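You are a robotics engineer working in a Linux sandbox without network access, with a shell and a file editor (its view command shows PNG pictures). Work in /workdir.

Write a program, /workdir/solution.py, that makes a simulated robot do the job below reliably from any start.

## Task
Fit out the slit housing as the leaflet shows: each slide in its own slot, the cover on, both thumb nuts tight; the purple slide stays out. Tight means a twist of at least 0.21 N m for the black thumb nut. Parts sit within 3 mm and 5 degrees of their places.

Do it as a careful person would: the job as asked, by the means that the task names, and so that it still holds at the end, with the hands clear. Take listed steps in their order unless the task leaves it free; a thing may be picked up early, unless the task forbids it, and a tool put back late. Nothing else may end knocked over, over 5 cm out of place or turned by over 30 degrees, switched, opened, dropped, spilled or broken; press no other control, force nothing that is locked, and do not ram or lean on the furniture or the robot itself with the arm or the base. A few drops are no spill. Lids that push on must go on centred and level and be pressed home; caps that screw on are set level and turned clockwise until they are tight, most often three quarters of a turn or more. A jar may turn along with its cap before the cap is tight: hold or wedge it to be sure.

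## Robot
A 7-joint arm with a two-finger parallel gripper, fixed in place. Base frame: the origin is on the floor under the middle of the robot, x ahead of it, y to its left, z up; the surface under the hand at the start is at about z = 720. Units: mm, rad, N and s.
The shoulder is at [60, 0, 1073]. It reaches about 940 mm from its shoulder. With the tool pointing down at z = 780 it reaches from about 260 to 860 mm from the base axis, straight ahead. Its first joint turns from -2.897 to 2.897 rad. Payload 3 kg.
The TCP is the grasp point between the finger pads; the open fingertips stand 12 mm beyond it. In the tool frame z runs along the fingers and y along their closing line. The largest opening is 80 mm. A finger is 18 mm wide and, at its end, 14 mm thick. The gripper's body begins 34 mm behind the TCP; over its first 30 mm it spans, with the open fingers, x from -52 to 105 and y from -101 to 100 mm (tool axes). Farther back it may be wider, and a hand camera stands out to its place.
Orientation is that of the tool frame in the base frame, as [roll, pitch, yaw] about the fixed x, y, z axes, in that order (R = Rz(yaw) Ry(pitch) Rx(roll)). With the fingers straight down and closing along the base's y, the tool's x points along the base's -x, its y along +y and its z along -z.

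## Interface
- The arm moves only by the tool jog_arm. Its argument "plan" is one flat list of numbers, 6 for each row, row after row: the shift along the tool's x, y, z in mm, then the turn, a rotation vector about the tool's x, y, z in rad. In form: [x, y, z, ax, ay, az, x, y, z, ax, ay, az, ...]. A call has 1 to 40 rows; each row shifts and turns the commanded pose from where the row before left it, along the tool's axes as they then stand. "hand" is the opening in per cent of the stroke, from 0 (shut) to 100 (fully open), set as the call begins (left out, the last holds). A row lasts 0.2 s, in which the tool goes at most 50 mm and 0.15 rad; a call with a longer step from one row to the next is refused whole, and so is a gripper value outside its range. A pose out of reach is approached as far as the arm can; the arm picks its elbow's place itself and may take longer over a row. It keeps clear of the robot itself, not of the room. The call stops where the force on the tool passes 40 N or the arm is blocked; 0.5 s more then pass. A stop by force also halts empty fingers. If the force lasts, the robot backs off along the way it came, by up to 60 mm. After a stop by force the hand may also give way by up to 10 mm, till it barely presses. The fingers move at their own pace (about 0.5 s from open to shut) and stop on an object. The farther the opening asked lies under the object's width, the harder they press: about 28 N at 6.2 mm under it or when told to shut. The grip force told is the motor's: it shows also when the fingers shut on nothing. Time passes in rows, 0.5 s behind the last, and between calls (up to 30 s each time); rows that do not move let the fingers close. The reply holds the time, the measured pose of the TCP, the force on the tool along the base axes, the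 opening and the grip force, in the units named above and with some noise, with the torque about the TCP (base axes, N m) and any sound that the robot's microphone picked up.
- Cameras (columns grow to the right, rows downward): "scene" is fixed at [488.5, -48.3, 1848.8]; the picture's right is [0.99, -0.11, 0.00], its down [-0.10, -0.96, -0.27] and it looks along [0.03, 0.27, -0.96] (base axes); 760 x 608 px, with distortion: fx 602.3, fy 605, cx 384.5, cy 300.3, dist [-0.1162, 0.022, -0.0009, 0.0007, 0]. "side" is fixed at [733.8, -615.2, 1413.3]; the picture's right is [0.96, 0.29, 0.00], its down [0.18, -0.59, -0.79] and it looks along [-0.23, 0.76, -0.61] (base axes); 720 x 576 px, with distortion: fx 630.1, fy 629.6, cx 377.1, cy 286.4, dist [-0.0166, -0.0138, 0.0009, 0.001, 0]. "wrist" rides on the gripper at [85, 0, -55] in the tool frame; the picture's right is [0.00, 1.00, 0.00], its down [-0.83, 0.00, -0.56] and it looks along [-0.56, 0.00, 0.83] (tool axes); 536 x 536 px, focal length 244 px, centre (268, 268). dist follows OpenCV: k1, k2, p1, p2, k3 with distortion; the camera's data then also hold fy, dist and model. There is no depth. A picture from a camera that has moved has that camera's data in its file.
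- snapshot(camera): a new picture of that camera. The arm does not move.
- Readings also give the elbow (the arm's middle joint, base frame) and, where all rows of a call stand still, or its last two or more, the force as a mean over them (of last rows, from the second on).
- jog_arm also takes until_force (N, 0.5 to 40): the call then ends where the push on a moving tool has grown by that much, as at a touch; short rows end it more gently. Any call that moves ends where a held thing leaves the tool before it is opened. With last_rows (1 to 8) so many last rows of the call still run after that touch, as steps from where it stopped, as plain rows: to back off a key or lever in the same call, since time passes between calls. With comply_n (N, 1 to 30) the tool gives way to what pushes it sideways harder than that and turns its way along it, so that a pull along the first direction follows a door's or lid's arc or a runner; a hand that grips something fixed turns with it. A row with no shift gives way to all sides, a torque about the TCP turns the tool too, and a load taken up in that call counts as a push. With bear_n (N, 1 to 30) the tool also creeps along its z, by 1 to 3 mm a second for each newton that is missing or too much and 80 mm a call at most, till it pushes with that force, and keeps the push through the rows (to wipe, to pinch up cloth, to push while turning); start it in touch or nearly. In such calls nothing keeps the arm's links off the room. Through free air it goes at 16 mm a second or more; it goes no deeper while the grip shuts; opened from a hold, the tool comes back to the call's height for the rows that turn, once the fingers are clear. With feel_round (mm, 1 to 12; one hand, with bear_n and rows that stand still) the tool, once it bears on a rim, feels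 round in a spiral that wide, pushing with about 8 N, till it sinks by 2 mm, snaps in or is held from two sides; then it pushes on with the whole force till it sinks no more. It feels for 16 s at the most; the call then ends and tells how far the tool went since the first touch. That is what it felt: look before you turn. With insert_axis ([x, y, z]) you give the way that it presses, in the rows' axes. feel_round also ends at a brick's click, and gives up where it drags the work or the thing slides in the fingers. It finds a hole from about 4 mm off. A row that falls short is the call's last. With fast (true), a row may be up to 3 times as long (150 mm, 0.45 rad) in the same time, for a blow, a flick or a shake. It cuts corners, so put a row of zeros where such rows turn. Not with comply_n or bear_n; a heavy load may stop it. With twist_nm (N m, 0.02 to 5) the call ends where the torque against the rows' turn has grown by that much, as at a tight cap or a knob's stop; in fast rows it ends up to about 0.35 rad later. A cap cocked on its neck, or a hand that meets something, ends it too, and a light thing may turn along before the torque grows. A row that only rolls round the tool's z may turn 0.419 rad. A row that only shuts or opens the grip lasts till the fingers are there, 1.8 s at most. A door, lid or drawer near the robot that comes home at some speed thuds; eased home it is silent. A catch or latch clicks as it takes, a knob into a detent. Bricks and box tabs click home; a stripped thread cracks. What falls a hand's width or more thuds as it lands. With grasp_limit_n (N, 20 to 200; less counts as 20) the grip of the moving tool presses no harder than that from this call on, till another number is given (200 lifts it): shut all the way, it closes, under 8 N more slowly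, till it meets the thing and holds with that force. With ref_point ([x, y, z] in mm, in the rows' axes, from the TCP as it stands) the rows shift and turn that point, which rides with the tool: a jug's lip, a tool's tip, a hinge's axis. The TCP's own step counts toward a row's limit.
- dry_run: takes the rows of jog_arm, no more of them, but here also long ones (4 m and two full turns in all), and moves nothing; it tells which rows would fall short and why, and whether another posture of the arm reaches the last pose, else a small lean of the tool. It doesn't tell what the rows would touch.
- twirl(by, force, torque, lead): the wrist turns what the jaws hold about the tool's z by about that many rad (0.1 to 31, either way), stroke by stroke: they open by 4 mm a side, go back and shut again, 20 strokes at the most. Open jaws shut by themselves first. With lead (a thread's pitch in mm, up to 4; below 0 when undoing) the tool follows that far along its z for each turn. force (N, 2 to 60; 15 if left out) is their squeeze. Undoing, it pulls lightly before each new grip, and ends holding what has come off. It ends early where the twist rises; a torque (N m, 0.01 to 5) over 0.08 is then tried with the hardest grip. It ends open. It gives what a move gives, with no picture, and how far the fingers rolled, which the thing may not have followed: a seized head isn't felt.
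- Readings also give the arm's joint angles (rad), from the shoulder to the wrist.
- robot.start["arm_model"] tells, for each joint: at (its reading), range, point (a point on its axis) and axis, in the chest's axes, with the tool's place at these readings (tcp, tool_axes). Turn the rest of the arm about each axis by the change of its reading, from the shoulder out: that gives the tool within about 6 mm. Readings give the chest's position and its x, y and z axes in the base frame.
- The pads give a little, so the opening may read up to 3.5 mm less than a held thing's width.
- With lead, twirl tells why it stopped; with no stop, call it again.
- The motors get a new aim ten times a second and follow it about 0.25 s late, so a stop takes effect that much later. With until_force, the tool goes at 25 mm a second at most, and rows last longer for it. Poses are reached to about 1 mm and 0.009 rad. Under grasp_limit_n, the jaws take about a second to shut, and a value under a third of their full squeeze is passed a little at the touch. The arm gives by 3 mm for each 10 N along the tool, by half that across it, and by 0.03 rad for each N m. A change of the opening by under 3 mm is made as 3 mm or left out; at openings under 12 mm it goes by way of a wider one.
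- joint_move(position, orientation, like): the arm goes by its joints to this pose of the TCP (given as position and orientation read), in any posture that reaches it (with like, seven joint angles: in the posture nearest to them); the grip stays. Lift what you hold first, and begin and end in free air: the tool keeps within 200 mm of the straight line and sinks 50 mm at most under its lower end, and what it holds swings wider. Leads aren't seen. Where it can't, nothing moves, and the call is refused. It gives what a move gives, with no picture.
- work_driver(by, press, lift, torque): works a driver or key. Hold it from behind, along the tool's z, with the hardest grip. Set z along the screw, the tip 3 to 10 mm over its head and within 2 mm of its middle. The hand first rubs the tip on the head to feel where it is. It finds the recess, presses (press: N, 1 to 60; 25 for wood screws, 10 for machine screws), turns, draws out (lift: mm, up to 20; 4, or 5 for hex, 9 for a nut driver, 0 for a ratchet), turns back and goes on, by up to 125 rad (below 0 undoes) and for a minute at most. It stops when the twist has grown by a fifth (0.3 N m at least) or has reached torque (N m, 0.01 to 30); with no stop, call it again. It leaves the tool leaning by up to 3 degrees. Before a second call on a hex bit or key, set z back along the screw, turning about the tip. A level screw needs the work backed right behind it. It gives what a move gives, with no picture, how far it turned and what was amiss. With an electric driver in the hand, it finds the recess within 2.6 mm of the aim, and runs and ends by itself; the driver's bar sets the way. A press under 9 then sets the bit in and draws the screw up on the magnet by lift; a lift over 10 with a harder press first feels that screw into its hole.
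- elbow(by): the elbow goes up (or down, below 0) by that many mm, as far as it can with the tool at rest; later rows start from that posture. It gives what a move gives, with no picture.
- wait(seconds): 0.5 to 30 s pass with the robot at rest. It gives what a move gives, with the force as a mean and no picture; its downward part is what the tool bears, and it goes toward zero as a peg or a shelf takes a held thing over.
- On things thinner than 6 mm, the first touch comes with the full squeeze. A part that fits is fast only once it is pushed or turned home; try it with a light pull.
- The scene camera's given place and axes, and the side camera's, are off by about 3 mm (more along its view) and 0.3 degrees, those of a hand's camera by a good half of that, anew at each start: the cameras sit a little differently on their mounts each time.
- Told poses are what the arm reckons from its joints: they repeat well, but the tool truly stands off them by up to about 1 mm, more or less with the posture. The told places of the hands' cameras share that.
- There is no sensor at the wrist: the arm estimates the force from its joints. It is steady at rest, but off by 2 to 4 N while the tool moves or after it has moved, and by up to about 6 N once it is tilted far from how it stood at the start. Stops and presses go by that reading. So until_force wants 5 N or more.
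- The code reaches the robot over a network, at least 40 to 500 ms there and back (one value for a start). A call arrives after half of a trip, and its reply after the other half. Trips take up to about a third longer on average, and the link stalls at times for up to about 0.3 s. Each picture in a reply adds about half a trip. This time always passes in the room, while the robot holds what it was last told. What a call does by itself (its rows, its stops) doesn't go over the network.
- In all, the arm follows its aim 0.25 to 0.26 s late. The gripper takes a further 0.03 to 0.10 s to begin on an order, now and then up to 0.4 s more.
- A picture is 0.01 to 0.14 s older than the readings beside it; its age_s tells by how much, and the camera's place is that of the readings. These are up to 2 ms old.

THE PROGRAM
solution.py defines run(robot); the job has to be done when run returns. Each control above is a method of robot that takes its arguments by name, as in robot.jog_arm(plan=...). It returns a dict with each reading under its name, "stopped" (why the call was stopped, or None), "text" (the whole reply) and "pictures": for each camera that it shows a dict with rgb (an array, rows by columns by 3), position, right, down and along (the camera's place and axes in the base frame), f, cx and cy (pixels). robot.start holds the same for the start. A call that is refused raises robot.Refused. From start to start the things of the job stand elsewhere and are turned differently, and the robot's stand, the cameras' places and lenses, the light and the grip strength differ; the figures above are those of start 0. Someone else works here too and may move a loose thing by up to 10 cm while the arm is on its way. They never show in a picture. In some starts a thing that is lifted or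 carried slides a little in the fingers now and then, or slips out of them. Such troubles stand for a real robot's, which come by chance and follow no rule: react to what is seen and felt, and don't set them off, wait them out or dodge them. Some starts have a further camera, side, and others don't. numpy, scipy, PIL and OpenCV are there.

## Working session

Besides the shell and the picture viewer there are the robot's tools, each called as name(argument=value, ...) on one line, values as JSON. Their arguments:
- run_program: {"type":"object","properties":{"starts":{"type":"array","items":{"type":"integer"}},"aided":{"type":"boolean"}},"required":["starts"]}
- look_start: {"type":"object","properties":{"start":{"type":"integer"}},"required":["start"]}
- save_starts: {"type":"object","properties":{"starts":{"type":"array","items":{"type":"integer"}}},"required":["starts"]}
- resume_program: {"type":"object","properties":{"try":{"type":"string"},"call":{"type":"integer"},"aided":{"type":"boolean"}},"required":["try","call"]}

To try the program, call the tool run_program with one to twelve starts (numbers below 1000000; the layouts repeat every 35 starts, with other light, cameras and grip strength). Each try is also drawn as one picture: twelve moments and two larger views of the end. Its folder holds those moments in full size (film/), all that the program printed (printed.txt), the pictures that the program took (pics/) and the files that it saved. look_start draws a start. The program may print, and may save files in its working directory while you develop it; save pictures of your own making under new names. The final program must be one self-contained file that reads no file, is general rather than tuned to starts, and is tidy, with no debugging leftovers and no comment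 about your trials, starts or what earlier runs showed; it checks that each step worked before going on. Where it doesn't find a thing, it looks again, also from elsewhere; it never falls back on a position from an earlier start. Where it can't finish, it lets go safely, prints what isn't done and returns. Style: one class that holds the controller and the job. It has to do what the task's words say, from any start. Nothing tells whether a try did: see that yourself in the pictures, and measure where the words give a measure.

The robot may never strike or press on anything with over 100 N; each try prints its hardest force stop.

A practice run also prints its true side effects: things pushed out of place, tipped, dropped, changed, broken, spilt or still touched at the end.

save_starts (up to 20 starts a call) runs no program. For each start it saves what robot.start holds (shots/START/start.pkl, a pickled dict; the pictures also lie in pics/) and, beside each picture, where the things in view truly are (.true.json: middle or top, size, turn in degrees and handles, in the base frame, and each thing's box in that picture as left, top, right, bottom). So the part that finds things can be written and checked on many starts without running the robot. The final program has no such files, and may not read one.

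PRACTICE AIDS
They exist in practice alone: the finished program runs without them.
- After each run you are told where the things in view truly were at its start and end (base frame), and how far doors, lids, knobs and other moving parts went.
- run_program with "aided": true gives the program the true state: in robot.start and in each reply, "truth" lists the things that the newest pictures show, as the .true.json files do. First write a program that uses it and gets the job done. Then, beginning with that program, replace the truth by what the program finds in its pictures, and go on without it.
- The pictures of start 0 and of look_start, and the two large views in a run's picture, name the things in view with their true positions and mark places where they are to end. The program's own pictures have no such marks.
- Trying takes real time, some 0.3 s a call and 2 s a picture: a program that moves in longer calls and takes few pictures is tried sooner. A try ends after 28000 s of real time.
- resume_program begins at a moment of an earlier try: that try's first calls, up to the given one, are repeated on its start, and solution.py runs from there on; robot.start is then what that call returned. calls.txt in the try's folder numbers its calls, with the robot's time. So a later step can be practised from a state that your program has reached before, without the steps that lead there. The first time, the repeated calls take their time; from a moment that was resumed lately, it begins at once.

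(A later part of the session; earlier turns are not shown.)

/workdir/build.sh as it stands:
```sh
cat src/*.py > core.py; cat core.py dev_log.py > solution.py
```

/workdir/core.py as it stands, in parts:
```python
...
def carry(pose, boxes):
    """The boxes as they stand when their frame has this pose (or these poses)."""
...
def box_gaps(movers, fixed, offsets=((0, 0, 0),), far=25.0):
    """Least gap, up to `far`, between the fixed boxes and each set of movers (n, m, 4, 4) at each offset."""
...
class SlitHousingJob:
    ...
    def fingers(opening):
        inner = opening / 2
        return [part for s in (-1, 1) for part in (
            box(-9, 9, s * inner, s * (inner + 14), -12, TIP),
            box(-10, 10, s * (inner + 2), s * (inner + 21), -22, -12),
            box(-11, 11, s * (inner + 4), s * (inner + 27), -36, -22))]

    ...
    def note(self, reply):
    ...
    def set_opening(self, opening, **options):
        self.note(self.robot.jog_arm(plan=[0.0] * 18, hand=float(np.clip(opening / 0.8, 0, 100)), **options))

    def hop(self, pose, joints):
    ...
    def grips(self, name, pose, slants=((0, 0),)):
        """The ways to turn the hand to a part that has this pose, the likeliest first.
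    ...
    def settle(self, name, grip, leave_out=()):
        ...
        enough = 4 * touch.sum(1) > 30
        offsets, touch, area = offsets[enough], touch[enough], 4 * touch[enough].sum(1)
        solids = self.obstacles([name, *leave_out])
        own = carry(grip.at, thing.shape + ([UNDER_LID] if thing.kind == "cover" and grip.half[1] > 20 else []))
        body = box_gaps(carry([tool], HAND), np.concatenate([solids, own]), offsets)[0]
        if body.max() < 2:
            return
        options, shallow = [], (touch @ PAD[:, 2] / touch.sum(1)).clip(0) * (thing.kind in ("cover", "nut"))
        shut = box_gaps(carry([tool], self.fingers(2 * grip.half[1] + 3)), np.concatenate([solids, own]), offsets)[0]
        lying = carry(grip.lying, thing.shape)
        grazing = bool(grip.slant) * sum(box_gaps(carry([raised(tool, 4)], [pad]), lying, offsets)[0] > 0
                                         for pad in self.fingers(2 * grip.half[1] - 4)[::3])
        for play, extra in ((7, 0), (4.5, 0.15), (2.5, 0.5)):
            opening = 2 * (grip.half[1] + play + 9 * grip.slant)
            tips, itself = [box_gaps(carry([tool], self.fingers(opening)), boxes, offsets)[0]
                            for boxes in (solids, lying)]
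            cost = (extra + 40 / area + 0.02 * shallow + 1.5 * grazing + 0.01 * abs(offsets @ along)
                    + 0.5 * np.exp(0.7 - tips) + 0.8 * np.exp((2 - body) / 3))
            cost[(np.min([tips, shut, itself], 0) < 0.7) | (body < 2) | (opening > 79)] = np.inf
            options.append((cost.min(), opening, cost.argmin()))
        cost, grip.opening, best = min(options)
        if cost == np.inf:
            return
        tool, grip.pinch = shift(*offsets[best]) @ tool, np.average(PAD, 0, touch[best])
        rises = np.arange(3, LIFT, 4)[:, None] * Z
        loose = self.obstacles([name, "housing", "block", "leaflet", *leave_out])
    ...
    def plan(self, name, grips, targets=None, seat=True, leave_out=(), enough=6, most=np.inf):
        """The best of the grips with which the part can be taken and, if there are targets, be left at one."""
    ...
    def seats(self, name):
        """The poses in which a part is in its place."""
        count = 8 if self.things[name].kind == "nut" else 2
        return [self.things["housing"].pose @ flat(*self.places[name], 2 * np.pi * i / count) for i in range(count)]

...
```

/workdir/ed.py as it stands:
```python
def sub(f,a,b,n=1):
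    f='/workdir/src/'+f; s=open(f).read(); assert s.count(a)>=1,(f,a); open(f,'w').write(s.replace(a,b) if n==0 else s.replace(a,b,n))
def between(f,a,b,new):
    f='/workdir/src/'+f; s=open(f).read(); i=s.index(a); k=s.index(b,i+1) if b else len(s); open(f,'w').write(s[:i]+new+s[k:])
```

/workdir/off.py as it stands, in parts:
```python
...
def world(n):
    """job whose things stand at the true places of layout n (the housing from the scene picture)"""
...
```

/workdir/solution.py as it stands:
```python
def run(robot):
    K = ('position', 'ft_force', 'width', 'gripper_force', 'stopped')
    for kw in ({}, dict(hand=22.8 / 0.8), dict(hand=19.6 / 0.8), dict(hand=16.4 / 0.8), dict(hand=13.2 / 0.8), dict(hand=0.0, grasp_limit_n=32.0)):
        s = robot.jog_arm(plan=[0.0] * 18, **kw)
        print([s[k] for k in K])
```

```bash
cd /workdir && export OMP_NUM_THREADS=1 OPENBLAS_NUM_THREADS=1 && cat > t51.py <<'EOF'
from off import *
for n in (12,22,0,4,34):
    j=world(n); o=[]
    for name in j.places:
        if name not in j.things: continue
        G=j.grips(name,j.things[name].pose); g,c=j.plan(name,G,j.seats(name))
        if g is None: g,c=j.plan(name,G,enough=2)
        o.append(name[:3]+name[-1]+(':none' if g is None else f':w{2*g.half[1]:.0f}z{(g.at@g.tool)[2,3]-720:.1f}c{c:.1f}'))
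    print(n,*o)
EOF
python3 t51.py; cat > e.py <<'EOF'
from ed import *
sub('20_arm.py','''        self.note(self.robot.jog_arm(plan=[0.0] * 18, hand=float(np.clip(opening / 0.8, 0, 100)), **options))
''','''        for _ in range(3):  # a stop halts the fingers on their way
            self.note(self.robot.jog_arm(plan=[0.0] * 18, hand=float(np.clip(opening / 0.8, 0, 100)), **options))
            if not self.reply["stopped"]:
                break
''')
sub('40_plan.py','''        shut = box_gaps(carry([tool], self.fingers(2 * grip.half[1] + 3)), np.concatenate([solids, own]), offsets)[0]
''','''        jaws = carry([tool], self.fingers(2 * grip.half[1] + 3))
        shut = box_gaps(jaws, np.concatenate([solids, own]), offsets)[0]
        on_shoulder = box_gaps(jaws, own, offsets - 2.5 * Z)[0] < 0  # if the hand came a little low
''')
sub('40_plan.py','''                    + 0.5 * np.exp(0.7 - tips) + 0.8''','''                    + 0.3 * on_shoulder + 0.5 * np.exp(0.7 - tips) + 0.8''')
EOF
python3 e.py && sh build.sh && echo && python3 t51.py; awk 'length>120' core.py
```

```text
12 fire:w12z49.0c0.7 sece:w12z48.2c0.8 yelw:w16z18.1c2.1 gren:w16z15.6c0.3 redd:w16z17.9c2.0 blue:w16z17.9c1.4 whie:w24z21.5c1.5 covr:w54z20.2c0.4 firt:w27z18.5c0.2 sect:w27z21.5c0.3
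22 fire:w12z49.8c0.2 sece:w12z47.5c0.3 yelw:w16z20.3c1.2 gren:w16z21.8c0.8 redd:w16z17.9c2.3 blue:w16z20.1c3.1 whie:w16z20.9c2.2 covr:w54z20.2c0.4 firt:w27z18.5c0.2 sect:w27z29.0c1.3
0 fire:w12z46.8c0.1 sece:w16z49.0c0.6 yelw:w16z17.9c1.2 gren:w16z24.2c3.5 redd:w16z17.9c2.1 blue:w16z23.1c3.8 whie:w16z15.6c0.3 covr:w54z20.2c0.5 firt:w27z25.2c0.5 sect:w27z25.2c0.4
4 fire:w12z49.8c0.1 sece:w16z49.0c0.2 yelw:none gren:none redd:w16z15.6c0.3 blue:w16z17.9c0.9 whie:w40z18.0c1.3 covr:w54z23.2c1.0 firt:w27z25.2c0.4 sect:w27z17.8c0.3
34 fire:w12z48.2c0.1 sece:w16z50.5c0.5 yelw:w16z16.4c0.3 gren:w24z27.0c1.8 redd:w16z17.9c3.0 blue:w16z17.9c1.9 whie:w16z21.4c0.8 covr:w54z20.2c0.4 firt:w27z18.5c0.2 sect:w27z19.2c0.7

12 fire:w12z49.0c0.7 sece:w12z48.2c0.8 yelw:w16z18.1c2.1 gren:w16z15.6c0.3 redd:w16z17.9c2.0 blue:w16z17.9c1.4 whie:w24z21.5c1.8 covr:w54z21.8c0.5 firt:w27z18.5c0.2 sect:w27z21.5c0.3
22 fire:w12z49.8c0.2 sece:w12z49.0c0.3 yelw:w16z20.3c1.2 gren:w16z21.8c0.8 redd:w16z17.9c2.3 blue:w16z20.1c3.1 whie:w16z20.9c2.5 covr:w54z21.8c0.5 firt:w27z18.5c0.2 sect:w27z29.0c1.3
0 fire:w12z48.2c0.1 sece:w16z50.5c0.6 yelw:w16z17.9c1.2 gren:w16z24.2c3.8 redd:w16z17.9c2.1 blue:w16z23.1c3.8 whie:w16z15.6c0.3 covr:w54z21.8c0.5 firt:w27z25.2c0.5 sect:w27z25.2c0.4
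4 fire:w12z49.8c0.1 sece:w16z49.0c0.2 yelw:none gren:none redd:w16z15.6c0.3 blue:w16z17.9c0.9 whie:w40z18.0c1.3 covr:w54z24.0c1.0 firt:w27z25.2c0.4 sect:w27z17.8c0.3
34 fire:w12z48.2c0.1 sece:w16z50.5c0.5 yelw:w16z16.4c0.3 gren:w24z27.0c2.1 redd:w16z17.9c3.0 blue:w16z17.9c1.9 whie:w16z21.4c0.8 covr:w54z21.8c0.5 firt:w27z18.5c0.2 sect:w27z19.2c0.7
```

```bash
cd /workdir && export OMP_NUM_THREADS=1 OPENBLAS_NUM_THREADS=1 && cat > e.py <<'EOF'
from ed import *
sub('40_plan.py','''        on_shoulder = box_gaps(jaws, own, offsets - 2.5 * Z)[0] < 0  # if the hand came a little low
''','''        near_shoulder = (box_gaps(jaws, own, offsets - 3 * Z)[0] < 0) * (thing.kind == "cassette")
''')
sub('40_plan.py','on_shoulder','near_shoulder')
EOF
python3 e.py && sh build.sh && python3 t51.py | cut -c1-48; awk 'length>120' core.py
```

```text
12 fire:w12z49.0c0.7 sece:w12z49.0c0.8 yelw:w16z
22 fire:w12z49.8c0.2 sece:w12z49.8c0.3 yelw:w16z
0 fire:w12z49.0c0.1 sece:w16z51.2c0.6 yelw:w16z1
4 fire:w12z49.8c0.1 sece:w16z49.0c0.2 yelw:none 
34 fire:w12z49.0c0.1 sece:w16z50.5c0.5 yelw:w16z
```

run_program(starts=[128,129,130,131,132,133,134,135,136,137,138,152])

```text
start 128: the program ran to its end; ended at 1307 s after 624 calls; force stops 2, the hardest at 40 N; side effects: none; picture: runs/075_start128/film.png
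truly, at the start (base frame, mm): yellow attenuator slide middle [328.0, 652.0, 725.0], turned -159.0 degrees; green nickel filter slide middle [206.0, 603.0, 748.0], turned -62.0 degrees; red divergence slit slide middle [287.0, 361.0, 725.0], turned 149.0 degrees; blue beam mask slide middle [423.0, 223.0, 725.0], turned 55.0 degrees; white scatter slit slide middle [269.0, 407.0, 725.0], turned 147.0 degrees; brass foil cassette middle [334.0, 545.0, 749.0], turned -13.0 degrees; brass foil cassette middle [164.0, 485.0, 749.0], turned 180.0 degrees; slotted cover middle [773.0, 150.0, 737.0], turned 45.0 degrees; black thumb nut middle [554.0, 134.0, 733.0], turned 168.0 degrees; black thumb nut middle [863.0, 111.0, 733.0], turned 177.0 degrees; purple pinhole slide middle [250.0, 520.0, 759.0], turned -45.0 degrees; slide block middle [262.0, 509.0, 736.0], turned -45.0 degrees
truly, at the end (base frame, mm): yellow attenuator slide middle [443.0, 327.0, 766.0], turned -45.0 degrees; green nickel filter slide middle [461.0, 311.0, 766.0], turned 135.0 degrees; red divergence slit slide middle [477.0, 294.0, 766.0], turned 135.0 degrees; blue beam mask slide middle [494.0, 277.0, 766.0], turned 135.0 degrees; white scatter slit slide middle [511.0, 259.0, 766.0], turned 135.0 degrees; brass foil cassette middle [535.0, 236.0, 766.0], turned 135.0 degrees; brass foil cassette middle [420.0, 351.0, 766.0], turned -45.0 degrees; slotted cover middle [478.0, 293.0, 773.0], turned 135.0 degrees; black thumb nut middle [387.0, 384.0, 789.0], turned 100.0 degrees; black thumb nut middle [568.0, 203.0, 789.0], turned 151.0 degrees; leaflet middle [609.0, 409.0, 853.0], turned -41.0 degrees; purple pinhole slide middle [250.0, 520.0, 759.0], turned -45.0 degrees; slide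 block middle [262.0, 509.0, 736.0], turned -45.0 degrees; cover rest middle [773.0, 150.0, 727.0], turned -45.0 degrees
The slit housing is fitted out.

start 129: the program ran to its end; ended at 1701 s after 733 calls; force stops 0; side effects: none; picture: runs/075_start129/film.png
truly, at the start (base frame, mm): yellow attenuator slide middle [694.0, 311.0, 730.0], turned -137.0 degrees; green nickel filter slide middle [279.0, 525.0, 725.0], turned 71.0 degrees; red divergence slit slide middle [551.0, 567.0, 725.0], turned 95.0 degrees; blue beam mask slide middle [594.0, 404.0, 727.0], turned -135.0 degrees; white scatter slit slide middle [378.0, 408.0, 725.0], turned 106.0 degrees; brass foil cassette middle [323.0, 627.0, 749.0], turned -8.0 degrees; brass foil cassette middle [460.0, 335.0, 749.0], turned 46.0 degrees; slotted cover middle [915.0, 116.0, 737.0], turned 29.0 degrees; black thumb nut middle [702.0, 132.0, 733.0], turned 128.0 degrees; black thumb nut middle [594.0, 218.0, 733.0], turned 96.0 degrees
truly, at the end (base frame, mm): yellow attenuator slide middle [585.0, 328.0, 766.0], turned 135.0 degrees; green nickel filter slide middle [602.0, 310.0, 766.0], turned -45.0 degrees; red divergence slit slide middle [618.0, 294.0, 766.0], turned 135.0 degrees; blue beam mask slide middle [635.0, 276.0, 766.0], turned 135.0 degrees; white scatter slit slide middle [653.0, 260.0, 766.0], turned 135.0 degrees; brass foil cassette middle [562.0, 351.0, 766.0], turned 135.0 degrees; brass foil cassette middle [676.0, 236.0, 766.0], turned -45.0 degrees; slotted cover middle [619.0, 294.0, 773.0], turned 135.0 degrees; black thumb nut middle [709.0, 203.0, 789.0], turned 177.0 degrees; black thumb nut middle [528.0, 384.0, 789.0], turned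 -44.0 degrees; leaflet middle [777.0, 409.0, 853.0], turned -45.0 degrees; purple pinhole slide middle [392.0, 520.0, 759.0], turned -45.0 degrees; slide block middle [403.0, 509.0, 736.0], turned -45.0 degrees; cover rest middle [915.0, 116.0, 727.0], turned -61.0 degrees
Setback: the yellow is not where it was.
Setback: the first nut slipped out of the fingers.
The slit housing is fitted out.

start 130: the program ran to its end; ended at 1191 s after 604 calls; force stops 0; side effects: none; picture: runs/075_start130/film.png
truly, at the start (base frame, mm): yellow attenuator slide middle [233.0, 410.0, 725.0], turned -127.0 degrees; green nickel filter slide middle [454.0, 591.0, 725.0], turned -25.0 degrees; red divergence slit slide middle [366.0, 529.0, 725.0], turned 134.0 degrees; blue beam mask slide middle [343.0, 359.0, 728.0], turned -45.0 degrees; white scatter slit slide middle [145.0, 497.0, 725.0], turned -61.0 degrees; brass foil cassette middle [429.0, 471.0, 749.0], turned 147.0 degrees; brass foil cassette middle [188.0, 454.0, 749.0], turned -14.0 degrees; slotted cover middle [813.0, 85.0, 737.0], turned 58.0 degrees; black thumb nut middle [480.0, 188.0, 733.0], turned 74.0 degrees; black thumb nut middle [585.0, 103.0, 733.0], turned 111.0 degrees; leaflet middle [667.0, 355.0, 853.0], turned -42.0 degrees; purple pinhole slide middle [286.0, 485.0, 759.0], turned -45.0 degrees; slide block middle [297.0, 474.0, 736.0], turned -45.0 degrees
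truly, at the end (base frame, mm): yellow attenuator slide middle [479.0, 292.0, 766.0], turned -45.0 degrees; green nickel filter slide middle [496.0, 275.0, 766.0], turned 135.0 degrees; red divergence slit slide middle [513.0, 258.0, 766.0], turned 135.0 degrees; blue beam mask slide middle [529.0, 241.0, 766.0], turned 135.0 degrees; white scatter slit slide middle [546.0, 224.0, 766.0], turned 135.0 degrees; brass foil cassette middle [570.0, 201.0, 766.0], turned 135.0 degrees; brass foil cassette middle [455.0, 316.0, 766.0], turned 135.0 degrees; slotted cover middle [512.0, 259.0, 773.0], turned 135.0 degrees; black thumb nut middle [422.0, 349.0, 789.0], turned -160.0 degrees; black thumb nut middle [603.0, 168.0, 789.0], turned 80.0 degrees; leaflet middle [667.0, 355.0, 853.0], turned -42.0 degrees; purple pinhole slide middle [286.0, 485.0, 759.0], turned -45.0 degrees; slide block middle [297.0, 474.0, 736.0], turned -45.0 degrees; cover rest middle [813.0, 85.0, 727.0], turned -32.0 degrees
The slit housing is fitted out.

start 131: the program ran to its end; ended at 1381 s after 622 calls; force stops 0; side effects: none; picture: runs/075_start131/film.png
truly, at the start (base frame, mm): yellow attenuator slide middle [204.0, 531.0, 725.0], turned 152.0 degrees; green nickel filter slide middle [334.0, 375.0, 725.0], turned -59.0 degrees; red divergence slit slide middle [496.0, 195.0, 725.0], turned 94.0 degrees; blue beam mask slide middle [339.0, 674.0, 725.0], turned -24.0 degrees; white scatter slit slide middle [541.0, 207.0, 727.0], turned 47.0 degrees; brass foil cassette middle [415.0, 612.0, 749.0], turned -158.0 degrees; brass foil cassette middle [283.0, 430.0, 749.0], turned 140.0 degrees; slotted cover middle [796.0, 85.0, 737.0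], turned 56.0 degrees; black thumb nut middle [698.0, 133.0, 733.0], turned 164.0 degrees; black thumb nut middle [540.0, 386.0, 733.0], turned 58.0 degrees; leaflet middle [706.0, 409.0, 853.0], turned -45.0 degrees
truly, at the end (base frame, mm): yellow attenuator slide middle [514.0, 327.0, 766.0], turned -45.0 degrees; green nickel filter slide middle [531.0, 311.0, 766.0], turned 135.0 degrees; red divergence slit slide middle [547.0, 293.0, 766.0], turned 135.0 degrees; blue beam mask slide middle [564.0, 276.0, 766.0], turned 135.0 degrees; white scatter slit slide middle [582.0, 259.0, 766.0], turned 135.0 degrees; brass foil cassette middle [491.0, 351.0, 766.0], turned 135.0 degrees; brass foil cassette middle [605.0, 236.0, 766.0], turned -45.0 degrees; slotted cover middle [548.0, 295.0, 773.0], turned 135.0 degrees; black thumb nut middle [638.0, 203.0, 789.0], turned -118.0 degrees; black thumb nut middle [457.0, 384.0, 789.0], turned 96.0 degrees; leaflet middle [706.0, 409.0, 853.0], turned -45.0 degrees; purple pinhole slide middle [321.0, 520.0, 759.0], turned -45.0 degrees; slide block middle [332.0, 509.0, 736.0], turned -45.0 degrees; cover rest middle [796.0, 85.0, 727.0], turned -34.0 degrees
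Setback: the red slipped out of the fingers.
The slit housing is fitted out.

start 132: the program ran to its end; ended at 1440 s after 720 calls; force stops 0; side effects: none; picture: runs/075_start132/film.png
truly, at the start (base frame, mm): yellow attenuator slide middle [401.0, 365.0, 725.0], turned 165.0 degrees; green nickel filter slide middle [274.0, 514.0, 725.0], turned -94.0 degrees; red divergence slit slide middle [414.0, 588.0, 725.0], turned 166.0 degrees; blue beam mask slide middle [535.0, 474.0, 727.0], turned -140.0 degrees; white scatter slit slide middle [593.0, 403.0, 729.0], turned 45.0 degrees; brass foil cassette middle [435.0, 660.0, 749.0], turned 88.0 degrees; brass foil cassette middle [340.0, 691.0, 749.0], turned 113.0 degrees; slotted cover middle [811.0, 188.0, 737.0], turned 50.0 degrees; black thumb nut middle [863.0, 36.0, 733.0], turned -136.0 degrees; black thumb nut middle [557.0, 256.0, 733.0], turned 91.0 degrees; purple pinhole slide middle [321.0, 591.0, 759.0], turned -45.0 degrees; slide block middle [332.0, 580.0, 736.0], turned -45.0 degrees
truly, at the end (base frame, mm): yellow attenuator slide middle [514.0, 398.0, 766.0], turned -45.0 degrees; green nickel filter slide middle [531.0, 381.0, 766.0], turned 135.0 degrees; red divergence slit slide middle [548.0, 364.0, 766.0], turned 134.0 degrees; blue beam mask slide middle [565.0, 347.0, 766.0], turned 135.0 degrees; white scatter slit slide middle [581.0, 330.0, 766.0], turned -45.0 degrees; brass foil cassette middle [605.0, 306.0, 766.0], turned -45.0 degrees; brass foil cassette middle [490.0, 422.0, 766.0], turned 135.0 degrees; slotted cover middle [547.0, 365.0, 773.0], turned 135.0 degrees; black thumb nut middle [639.0, 274.0, 789.0], turned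 -120.0 degrees; black thumb nut middle [457.0, 455.0, 789.0], turned 128.0 degrees; leaflet middle [706.0, 480.0, 853.0], turned -45.0 degrees; purple pinhole slide middle [321.0, 591.0, 760.0], turned -45.0 degrees; slide block middle [332.0, 580.0, 736.0], turned -45.0 degrees; cover rest middle [811.0, 188.0, 727.0], turned -40.0 degrees
The slit housing is fitted out.

start 133: the program ran to its end; ended at 1420 s after 684 calls; force stops 0; side effects: none; picture: runs/075_start133/film.png
truly, at the start (base frame, mm): yellow attenuator slide middle [468.0, 708.0, 725.0], turned -49.0 degrees; green nickel filter slide middle [337.0, 758.0, 725.0], turned 40.0 degrees; red divergence slit slide middle [149.0, 553.0, 725.0], turned 103.0 degrees; blue beam mask slide middle [398.0, 627.0, 725.0], turned -139.0 degrees; white scatter slit slide middle [372.0, 298.0, 725.0], turned 11.0 degrees; brass foil cassette middle [362.0, 388.0, 749.0], turned -130.0 degrees; brass foil cassette middle [292.0, 409.0, 749.0], turned 155.0 degrees; slotted cover middle [795.0, 200.0, 737.0], turned 44.0 degrees; black thumb nut middle [632.0, 208.0, 733.0], turned -57.0 degrees; black thumb nut middle [559.0, 198.0, 733.0], turned 86.0 degrees; leaflet middle [648.0, 449.0, 853.0], turned -43.0 degrees
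truly, at the end (base frame, mm): yellow attenuator slide middle [443.0, 398.0, 766.0], turned -45.0 degrees; green nickel filter slide middle [460.0, 382.0, 766.0], turned -45.0 degrees; red divergence slit slide middle [477.0, 365.0, 766.0], turned 135.0 degrees; blue beam mask slide middle [494.0, 347.0, 766.0], turned 135.0 degrees; white scatter slit slide middle [512.0, 331.0, 766.0], turned 135.0 degrees; brass foil cassette middle [535.0, 307.0, 766.0], turned -45.0 degrees; brass foil cassette middle [420.0, 421.0, 766.0], turned 135.0 degrees; slotted cover middle [477.0, 363.0, 773.0], turned 135.0 degrees; black thumb nut middle [568.0, 274.0, 789.0], turned -31.0 degrees; black thumb nut middle [387.0, 455.0, 789.0], turned 67.0 degrees; leaflet middle [648.0, 449.0, 853.0], turned -43.0 degrees; purple pinhole slide middle [250.0, 591.0, 759.0], turned -45.0 degrees; slide block middle [262.0, 580.0, 736.0], turned -45.0 degrees
Setback: the hand met something on its way down to the red.
The slit housing is fitted out.

start 134: the program ran to its end; ended at 1527 s after 736 calls; force stops 0; side effects: none; picture: runs/075_start134/film.png
truly, at the start (base frame, mm): yellow attenuator slide middle [352.0, 259.0, 725.0], turned -116.0 degrees; green nickel filter slide middle [285.0, 355.0, 725.0], turned 93.0 degrees; red divergence slit slide middle [97.0, 533.0, 725.0], turned -20.0 degrees; blue beam mask slide middle [376.0, 684.0, 725.0], turned -68.0 degrees; white scatter slit slide middle [218.0, 703.0, 725.0], turned -123.0 degrees; brass foil cassette middle [306.0, 721.0, 749.0], turned 15.0 degrees; brass foil cassette middle [350.0, 520.0, 749.0], turned -110.0 degrees; slotted cover middle [753.0, 112.0, 737.0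], turned 27.0 degrees; black thumb nut middle [481.0, 205.0, 733.0], turned -127.0 degrees; black thumb nut middle [495.0, 137.0, 733.0], turned -105.0 degrees; leaflet middle [603.0, 412.0, 853.0], turned -48.0 degrees
truly, at the end (base frame, mm): yellow attenuator slide middle [408.0, 363.0, 766.0], turned 135.0 degrees; green nickel filter slide middle [425.0, 346.0, 766.0], turned 135.0 degrees; red divergence slit slide middle [442.0, 329.0, 766.0], turned 135.0 degrees; blue beam mask slide middle [459.0, 312.0, 766.0], turned 135.0 degrees; white scatter slit slide middle [475.0, 295.0, 766.0], turned 135.0 degrees; brass foil cassette middle [384.0, 386.0, 766.0], turned -45.0 degrees; brass foil cassette middle [500.0, 272.0, 766.0], turned 135.0 degrees; slotted cover middle [442.0, 329.0, 773.0], turned 135.0 degrees; black thumb nut middle [351.0, 419.0, 789.0], turned -93.0 degrees; black thumb nut middle [532.0, 238.0, 789.0], turned -168.0 degrees; leaflet middle [603.0, 412.0, 853.0], turned -48.0 degrees; purple pinhole slide middle [215.0, 556.0, 759.0], turned -45.0 degrees; slide block middle [226.0, 544.0, 736.0], turned -45.0 degrees
Setback: the red slipped out of the fingers.
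The slit housing is fitted out.

start 135: the program ran to its end; ended at 1589 s after 741 calls; force stops 0; side effects: none; picture: runs/075_start135/film.png
truly, at the start (base frame, mm): yellow attenuator slide middle [428.0, -582.0, 727.0], turned 143.0 degrees; green nickel filter slide middle [628.0, -415.0, 725.0], turned 108.0 degrees; red divergence slit slide middle [358.0, -389.0, 725.0], turned 23.0 degrees; blue beam mask slide middle [549.0, -241.0, 725.0], turned -132.0 degrees; white scatter slit slide middle [733.0, -519.0, 725.0], turned 18.0 degrees; brass foil cassette middle [468.0, -317.0, 749.0], turned 94.0 degrees; brass foil cassette middle [679.0, -210.0, 749.0], turned -72.0 degrees; slotted cover middle [149.0, -812.0, 737.0], turned -38.0 degrees; black thumb nut middle [203.0, -573.0, 733.0], turned 24.0 degrees; black thumb nut middle [269.0, -701.0, 733.0], turned 52.0 degrees
truly, at the end (base frame, mm): yellow attenuator slide middle [398.0, -514.0, 766.0], turned -135.0 degrees; green nickel filter slide middle [381.0, -531.0, 766.0], turned 45.0 degrees; red divergence slit slide middle [364.0, -548.0, 766.0], turned 45.0 degrees; blue beam mask slide middle [348.0, -565.0, 766.0], turned 45.0 degrees; white scatter slit slide middle [330.0, -582.0, 766.0], turned 45.0 degrees; brass foil cassette middle [307.0, -606.0, 766.0], turned 45.0 degrees; brass foil cassette middle [421.0, -490.0, 766.0], turned -135.0 degrees; slotted cover middle [364.0, -549.0, 773.0], turned 45.0 degrees; black thumb nut middle [455.0, -458.0, 789.0], turned -72.0 degrees; black thumb nut middle [274.0, -639.0, 789.0], turned -174.0 degrees; leaflet middle [480.0, -706.0, 853.0], turned -135.0 degrees; purple pinhole slide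 middle [591.0, -321.0, 759.0], turned -135.0 degrees; slide block middle [580.0, -332.0, 736.0], turned -135.0 degrees; cover rest middle [149.0, -811.0, 727.0], turned -128.0 degrees
The slit housing is fitted out.

start 136: the program ran to its end; ended at 1446 s after 749 calls; force stops 0; side effects: none; picture: runs/075_start136/film.png
truly, at the start (base frame, mm): yellow attenuator slide middle [235.0, 702.0, 725.0], turned 62.0 degrees; green nickel filter slide middle [334.0, 623.0, 725.0], turned -73.0 degrees; red divergence slit slide middle [93.0, 517.0, 725.0], turned -40.0 degrees; blue beam mask slide middle [77.0, 467.0, 725.0], turned 159.0 degrees; white scatter slit slide middle [291.0, 505.0, 725.0], turned 67.0 degrees; brass foil cassette middle [261.0, 564.0, 749.0], turned 46.0 degrees; brass foil cassette middle [107.0, 665.0, 749.0], turned 129.0 degrees; slotted cover middle [700.0, 145.0, 737.0], turned 45.0 degrees; black thumb nut middle [538.0, 157.0, 733.0], turned -126.0 degrees; black thumb nut middle [380.0, 219.0, 733.0], turned 112.0 degrees; leaflet middle [557.0, 412.0, 853.0], turned -46.0 degrees; cover rest middle [700.0, 145.0, 727.0], turned -45.0 degrees
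truly, at the end (base frame, mm): yellow attenuator slide middle [373.0, 327.0, 766.0], turned 135.0 degrees; green nickel filter slide middle [390.0, 310.0, 766.0], turned -45.0 degrees; red divergence slit slide middle [407.0, 294.0, 766.0], turned 135.0 degrees; blue beam mask slide middle [423.0, 276.0, 766.0], turned 135.0 degrees; white scatter slit slide middle [440.0, 259.0, 766.0], turned -45.0 degrees; brass foil cassette middle [465.0, 236.0, 766.0], turned -45.0 degrees; brass foil cassette middle [349.0, 350.0, 766.0], turned -45.0 degrees; slotted cover middle [407.0, 293.0, 773.0], turned 135.0 degrees; black thumb nut middle [497.0, 203.0, 789.0], turned -150.0 degrees; black thumb nut middle [316.0, 384.0, 789.0], turned -160.0 degrees; leaflet middle [557.0, 412.0, 853.0], turned -46.0 degrees; purple pinhole slide middle [180.0, 521.0, 759.0], turned -46.0 degrees; slide block middle [192.0, 510.0, 736.0], turned -46.0 degrees; cover rest middle [700.0, 145.0, 727.0], turned -45.0 degrees
Setback: the yellow slipped out of the fingers.
Setback: the green slipped out of the fingers.
Setback: the hand met something on its way down to the red.
The slit housing is fitted out.

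start 137: the program ran to its end; ended at 1458 s after 681 calls; force stops 0; side effects: none; picture: runs/075_start137/film.png
truly, at the start (base frame, mm): yellow attenuator slide middle [256.0, 324.0, 726.0], turned -82.0 degrees; green nickel filter slide middle [375.0, 520.0, 725.0], turned 141.0 degrees; red divergence slit slide middle [414.0, 590.0, 725.0], turned -11.0 degrees; blue beam mask slide middle [379.0, 675.0, 725.0], turned -50.0 degrees; white scatter slit slide middle [220.0, 366.0, 725.0], turned 124.0 degrees; brass foil cassette middle [159.0, 422.0, 749.0], turned 112.0 degrees; brass foil cassette middle [392.0, 202.0, 749.0], turned 14.0 degrees; slotted cover middle [725.0, 96.0, 737.0], turned 41.0 degrees; black thumb nut middle [579.0, 95.0, 733.0], turned -145.0 degrees; black thumb nut middle [481.0, 303.0, 733.0], turned -152.0 degrees; cover rest middle [725.0, 96.0, 727.0], turned -49.0 degrees; leaflet middle [600.0, 374.0, 853.0], turned -45.0 degrees
truly, at the end (base frame, mm): yellow attenuator slide middle [408.0, 292.0, 766.0], turned 135.0 degrees; green nickel filter slide middle [425.0, 275.0, 766.0], turned -45.0 degrees; red divergence slit slide middle [442.0, 258.0, 766.0], turned 135.0 degrees; blue beam mask slide middle [459.0, 241.0, 766.0], turned -45.0 degrees; white scatter slit slide middle [476.0, 224.0, 766.0], turned 135.0 degrees; brass foil cassette middle [384.0, 315.0, 766.0], turned 135.0 degrees; brass foil cassette middle [500.0, 201.0, 766.0], turned -45.0 degrees; slotted cover middle [441.0, 258.0, 773.0], turned 135.0 degrees; black thumb nut middle [532.0, 168.0, 789.0], turned -62.0 degrees; black thumb nut middle [351.0, 349.0, 789.0], turned -160.0 degrees; leaflet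 middle [600.0, 374.0, 853.0], turned -45.0 degrees; purple pinhole slide middle [215.0, 485.0, 759.0], turned -45.0 degrees; slide block middle [226.0, 474.0, 736.0], turned -45.0 degrees; cover rest middle [725.0, 95.0, 727.0], turned -49.0 degrees
Setback: the blue slipped out of the fingers.
The slit housing is fitted out.

start 138: the program ran to its end; ended at 1548 s after 727 calls; force stops 0; side effects: none; picture: runs/075_start138/film.png
truly, at the start (base frame, mm): yellow attenuator slide middle [418.0, 367.0, 725.0], turned -5.0 degrees; green nickel filter slide middle [252.0, 696.0, 725.0], turned -139.0 degrees; red divergence slit slide middle [304.0, 474.0, 725.0], turned -6.0 degrees; blue beam mask slide middle [226.0, 588.0, 725.0], turned 14.0 degrees; white scatter slit slide middle [373.0, 799.0, 725.0], turned 155.0 degrees; brass foil cassette middle [430.0, 606.0, 749.0], turned -130.0 degrees; brass foil cassette middle [563.0, 693.0, 749.0], turned -73.0 degrees; slotted cover middle [837.0, 133.0, 737.0], turned 44.0 degrees; black thumb nut middle [513.0, 300.0, 733.0], turned 18.0 degrees; black thumb nut middle [606.0, 219.0, 733.0], turned 144.0 degrees; purple pinhole slide middle [321.0, 591.0, 759.0], turned -45.0 degrees; slide block middle [332.0, 580.0, 736.0], turned -45.0 degrees
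truly, at the end (base frame, mm): yellow attenuator slide middle [514.0, 397.0, 766.0], turned -45.0 degrees; green nickel filter slide middle [531.0, 381.0, 766.0], turned -45.0 degrees; red divergence slit slide middle [548.0, 364.0, 766.0], turned 135.0 degrees; blue beam mask slide middle [565.0, 348.0, 766.0], turned 135.0 degrees; white scatter slit slide middle [581.0, 330.0, 766.0], turned 135.0 degrees; brass foil cassette middle [491.0, 421.0, 766.0], turned 135.0 degrees; brass foil cassette middle [606.0, 307.0, 766.0], turned 135.0 degrees; slotted cover middle [548.0, 363.0, 773.0], turned 135.0 degrees; black thumb nut middle [457.0, 455.0, 789.0], turned 50.0 degrees; black thumb nut middle [639.0, 274.0, 789.0], turned 172.0 degrees; leaflet middle [699.0, 450.0, 853.0], turned -46.0 degrees; purple pinhole slide middle [321.0, 591.0, 759.0], turned -45.0 degrees; slide block middle [332.0, 580.0, 736.0], turned -45.0 degrees
The slit housing is fitted out.

start 152: the program ran to its end; ended at 1356 s after 634 calls; force stops 0; side effects: none; picture: runs/075_start152/film.png
truly, at the start (base frame, mm): yellow attenuator slide middle [420.0, -193.0, 728.0], turned -159.0 degrees; green nickel filter slide middle [718.0, 168.0, 725.0], turned -100.0 degrees; red divergence slit slide middle [621.0, 201.0, 725.0], turned -42.0 degrees; blue beam mask slide middle [550.0, 294.0, 725.0], turned 152.0 degrees; white scatter slit slide middle [624.0, 113.0, 725.0], turned -162.0 degrees; brass foil cassette middle [402.0, -143.0, 749.0], turned -12.0 degrees; brass foil cassette middle [397.0, 164.0, 749.0], turned 154.0 degrees; slotted cover middle [531.0, -555.0, 737.0], turned 0.0 degrees; black thumb nut middle [491.0, -374.0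, 733.0], turned -117.0 degrees; black thumb nut middle [489.0, -479.0, 733.0], turned -96.0 degrees
truly, at the end (base frame, mm): yellow attenuator slide middle [495.0, -132.0, 766.0], turned 89.0 degrees; green nickel filter slide middle [495.0, -156.0, 766.0], turned 90.0 degrees; red divergence slit slide middle [494.0, -180.0, 766.0], turned 90.0 degrees; blue beam mask slide middle [495.0, -204.0, 766.0], turned 90.0 degrees; white scatter slit slide middle [495.0, -228.0, 766.0], turned 90.0 degrees; brass foil cassette middle [495.0, -261.0, 766.0], turned -90.0 degrees; brass foil cassette middle [495.0, -99.0, 766.0], turned 90.0 degrees; slotted cover middle [495.0, -180.0, 773.0], turned 90.0 degrees; black thumb nut middle [495.0, -52.0, 789.0], turned -55.0 degrees; black thumb nut middle [495.0, -308.0, 789.0], turned 147.0 degrees; leaflet middle [677.0, -185.0, 853.0], turned -89.0 degrees; purple pinhole slide middle [495.0, 141.0, 759.0], turned -90.0 degrees; slide block middle [495.0, 125.0, 736.0], turned -90.0 degrees
The slit housing is fitted out.
```

```bash
cd /workdir && python3 s.py 075 | sed 's/ t[0-9]*s\?//g;s/ R//g;s/cpu.*//'
```

```text
075_start128 leaflet(18.6,78.2,-0.0)4 fcas:w12> scas:w16> yell:w16L38>f gree:w16L2>f red:w16L38 red:w16L38>e blue:w16L2v blue:w16L48>f whit:w16L7v whit:w16L38>fxx cove:w54L25>f fnut:w27>[the force onheool passed] snut:w27L5>f r END 10 
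075_start129 fcas:w12> scas:w12> yell:w16L4 yell:w16L4 [123 yellow is not where it was] yell:w16L11v yell:w16L28>e gree:w40L2v gree:w16L43>f red:w24L9v red:w16L33>exx blue:w24L5v blue:w16L43>f whit:w16L3v whit:w16L38>f cove:w54L25>f SITS0.52/0.52,1.0@498 fnut:w27 [510 first nut SLIP] fnut:w27> snut:w27> END 10 
075_start130 leaflet(45.7,81.2,-0.0)3 fcas:w12> scas:w16> yell:w16L38>f gree:w16L2v gree:w16L48>f red:w16L38>e blue:w40L10v blue:w16L28>e whit:w16L38>f cove:w54> fnut:w27> snut:w27> END 10 
075_start131 fcas:w12> scas:w12> yell:w16L43>f gree:w16L2v gree:w16L48>f red:w16L2v red:w16L53 [253 red SLIP] red:w16L53>f blue:w16L48>f whit:w24L2v whit:w16L38>f cove:w54> fnut:w27> snut:w27> END 10 
075_start132 fcas:w12> scas:w12> yell:w16L49>f gree:w16L28>e [205 SHOVED red (-239.5,53.4,24.0) [-0.9  0.5] 44 lea] slow28s red:w16L2v red:w16L48>fxxxxxxxxx blue:w24L5v blue:w16L43>f whit:w16L5v whit:w16L38>f cove:w54L1> fnut:w27> snut:w27L5>f END 10 
075_start133 leaflet(63.6,83.7,-0.0)2 fcas:w12> scas:w12> yell:w16L10S8v yell:w16L48>f gree:w16L12 gree:w16L12v gree:w16L28>e red:w24L4 red:w24L4 [260 hand met something on its way downo red] red:w16L33>e blue:w16L38>f whit:w16L2v whit:w16L38>f cove:w54L25>f fnut:w27> snut:w27> nosink SITS0.73/0.73,-1.4@681 END 10 
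075_start134 leaflet(51.0,75.6,-0.0)-3 fcas:w12> scas:w12> yell:w16L43 yell:w16L43>f gree:w24L7v gree:w16L28>e red:w16L2v red:w16L53 [255 red SLIP] red:w16L48>fx blue:w16L2v blue:w16L28>e whit:w16L2v whit:w16L38>f cove:w54>xxxxxxxx fnut:w27> snut:w27> nosink END 10 
075_start135 fcas:w12> scas:w12> yell:w24L4v yell:w16L43>f gree:w16L2v gree:w16L28 gree:w16L28>e red:w16L2v red:w16L53>fxx blue:w16L17v blue:w16L38>f [401 SHOVED whit (-233.6,246.4,17.6) [-0.9 -0.5] 148 ] whit:w16L17v whit:w16L38>f cove:w54L30>fxx fnut:w27> snut:w27> END 10 
075_start136 fcas:w12> scas:w12> yell:w16L2v yell:w16L28>exxxxxx [187 yellow SLIP] SITS0.21/0.33,None@196 yell:w16L35>f gree:w16L12 [261 green SLIP] gree:w16L48>f red:w16L2 [328 hand met something on its way downo red] red:w16L2v red:w16L53 red:w16L48>f blue:w16L48>f whit:w16L7S12v whit:w16L43>f cove:w54L15>f SITS0.51/0.51,1.0@546 fnut:w27> snut:w27> END 10 
075_start137 fcas:w12> scas:w12> yell:w16L28>f gree:w16L28>e red:w16L22v red:w16L53>f blue:w16L2v blue:w16L28>e [294hud,hud,hud] [294 blue SLIP] find:blue=0.00@307 blue:w16L3v blue:w16L28>e whit:w16L33>f cove:w54> fnut:w27L5>f r snut:w27> END 10 
075_start138 leaflet(45.0,70.5,-0.0)-1 fcas:w12> scas:w16L24S48v scas:w12> yell:w16L7v yell:w16L43 yell:w16L43>f gree:w16L28>e red:w16L2v red:w16L48>f blue:w16L13v blue:w16L48 blue:w16L48>f [382 SHOVED whit (-443.5,195.7,29.2) [ 0. -1.] 88 lea] whit:w16L43S12v whit:w16L43>f cove:w54>xx fnut:w27> snut:w27> nosink END 10 
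075_start152 leaflet(7.5,84.9,-0.0)1 fcas:w12> scas:w12> yell:w16L52>f gree:w16L2v gree:w16L53>f red:w16L2v red:w16L53>f blue:w16L48>f whit:w24L7v whit:w16L43>f cove:w54> fnut:w27> snut:w27> END 10 
```

```bash
cd /workdir; ls; ls src; wc -l src/*.py; grep -n limit runs/075_start128/dev.txt | head -20
```

```text
H.pkl
__pycache__
audit.py
audit_head.py
base.py
build.sh
cam.py
coarse.py
core.py
core_036.py
core_040.py
core_057.py
core_059.py
dev.txt
dev1.py
dev_common.py
dev_log.py
dev_survey.py
e.py
ed.py
exp.py
exp1.py
g.py
g2.py
g3.py
g4.py
g5.py
mkresume.py
mont.py
off.py
pics
prog.py
runs
s.py
shots
show_truth.py
solution.py
src
src_067
start0
t1.py
t10.py
t11.py
t12.py
t13.py
t14.py
t15.py
t16.py
t17.py
t18.py
t19.py
t2.py
t20.py
t21.py
t22.py
t23.py
t24.py
t25.py
t26.py
t27.py
t28.py
t29.py
t3.py
t30.py
t31.py
t32.py
t33.py
t34.py
t35.py
t36.py
t37.py
t38.py
t39.py
t4.py
t40.py
t41.py
t42.py
t43.py
t44.py
t5.py
t50.py
t51.py
t6.py
t7.py
t8.py
t9.py
tr.py
v
x_head.py
y_head.py
00_head.py
10_models.py
20_arm.py
30_vision.py
40_plan.py
50_look.py
60_hand.py
70_job.py
   254 src/00_head.py
   141 src/10_models.py
   278 src/20_arm.py
   380 src/30_vision.py
   267 src/40_plan.py
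   187 src/50_look.py
   307 src/60_hand.py
   140 src/70_job.py
  1954 total
154:[454]   twirl 31.0 0.0 0 801.4 27.0 the force on the tool passed its limit at 40 N (the readings are from after the stop); the commanded pose is now the measured one
173:[536]   stop feel insert r 9: the force on the tool passed its limit at 40 N (the rea 803.5 0.07
```

```bash
cd /workdir; sed -n 140,200p runs/075_start128/dev.txt | cut -c1-260; cat runs/075_start128/printed.txt | tail -20
```

```text
[423]   lifted 26.8 27.0
[424]   grip 0.39/0.66 (-0.0,-0.4,0.1|0.1,0.0,0.0) 
[424] INSERT fnut lean0 cam+0.0 h0 cost0.0
[430]   housing 0.37/0.37 (1.0,-1.2,0.0|0.0,0.0,-0.1)
[430]   grip 0.40/0.69 (-0.0,0.2,-0.3|-0.0,-0.0,0.0) 
[437]   stop feel insert r 8: touch 805.8 0.04
[438]   stop new insert r 2: it sank and bears again, or is held from two sides 805.6 -0.03
[438]   sinks True [0.0, 0.0, -0.2] [-1.4, 1.8, 1.5]
[438]   caught True (-0.6,1.0,9.4|0.2,-0.2,-0.6)
[439]   grip 0.30/0.72 (0.0,-0.2,1.9|0.1,0.0,-0.0) 
[439]   caught True (-0.6,0.8,7.5|0.1,-0.2,-0.6)
[448]   housing 0.25/0.25 (-0.0,0.0,0.0|0.0,0.0,0.0)
[448]  SITS fnut 0.37/0.78 6.8
[452]   housing 0.34/0.34 (0.0,-0.1,-0.0|0.0,0.0,-0.0)
[454]   twirl 31.0 0.0 0 801.4 27.0 the force on the tool passed its limit at 40 N (the readings are from after the stop); the commanded pose is now the measured one
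[459]   twirl 31.0 18.85 7 798.9 42.0 None
[464]   twirl 20.3 17.104 6 798.7 42.3 None
[469]   twirl 4.0 2.601 3 802.4 42.6 the twist at the wrist rose to the torque asked for
[476]   stop resists new r 3: the torque grew by the amount asked 801.5 -0.06
[476]   resists True -0.06
[479]   twirl 4.0 3.997 4 801.7 42.1 None
[486]   stop resists new r 4: the torque grew by the amount asked 801.3 -0.28
[486]   resists True -0.28
[502]   tight True
[511]   housing 0.43/0.43 (-0.2,-0.7,-0.2|0.0,-0.0,0.0)
[511]  SITS fnut 0.74/0.74 -0.3
[511] PICK snut (401.6,144.2,18.5) w27 o41 lean5 cost1.3 slant0
[517]  confirm snut 0.74/0.74 moved 1.0 [-0.8 -0.6 -0. ]
[525]   lifted 26.8 27.1
[526]   grip 0.41/0.69 (0.0,-0.3,0.1|0.1,0.0,-0.0) 
[526] INSERT snut lean5 cam-0.1 h0 cost0.0
[530]   housing 0.29/0.29 (0.0,-0.8,-0.1|0.0,-0.0,0.0)
[530]   grip 0.42/0.72 (0.0,-0.0,0.0|0.0,-0.0,-0.0) 
[536]   stop feel insert r 9: the force on the tool passed its limit at 40 N (the rea 803.5 0.07
[537]   stop new insert r 2: it sank and bears again, or is held from two sides 803.4 0.06
[537]   sinks True [0.0, 0.0, -0.1] [-1.2, -1.2, 1.2]
[537]   caught True (0.4,-0.7,8.4|-0.1,-0.1,0.6)
[538]   grip 0.31/0.63 (0.3,0.2,0.2|-0.0,0.0,0.0) 
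[538]   caught True (0.1,-0.6,8.2|-0.1,-0.0,0.6)
[547]   housing 0.37/0.37 (0.7,-0.2,-0.1|0.0,0.0,-0.0)
[547]  SITS snut 0.27/0.78 6.9
[553]   housing 0.86/0.86 (0.0,-0.8,-0.5|-0.0,0.0,0.0)
[558]   twirl 31.0 17.453 7 797.8 43.9 None
[563]   twirl 22.3 17.104 6 800.3 41.9 None
[568]   twirl 5.2 5.166 3 800.2 42.8 None
[575]   resists False 0.01
[578]   twirl 4.0 3.089 4 800.4 41.7 the twist at the wrist rose to the torque asked for
[585]   stop resists new r 31: the torque grew by the amount asked 800.4 -0.15
[585]   resists True -0.15
[591]   twirl 4.0 3.997 3 801.9 42.8 None
[598]   stop resists new r 13: the torque grew by the amount asked 800.0 -0.36
[598]   resists True -0.36
[612]   tight True
[621]   housing 0.32/0.32 (0.9,-0.4,-0.2|0.0,0.0,-0.0)
[621]  SITS snut 0.74/0.74 -0.6
[624] END 10 cpu 63s clock 1307s
The slit housing is fitted out.
```

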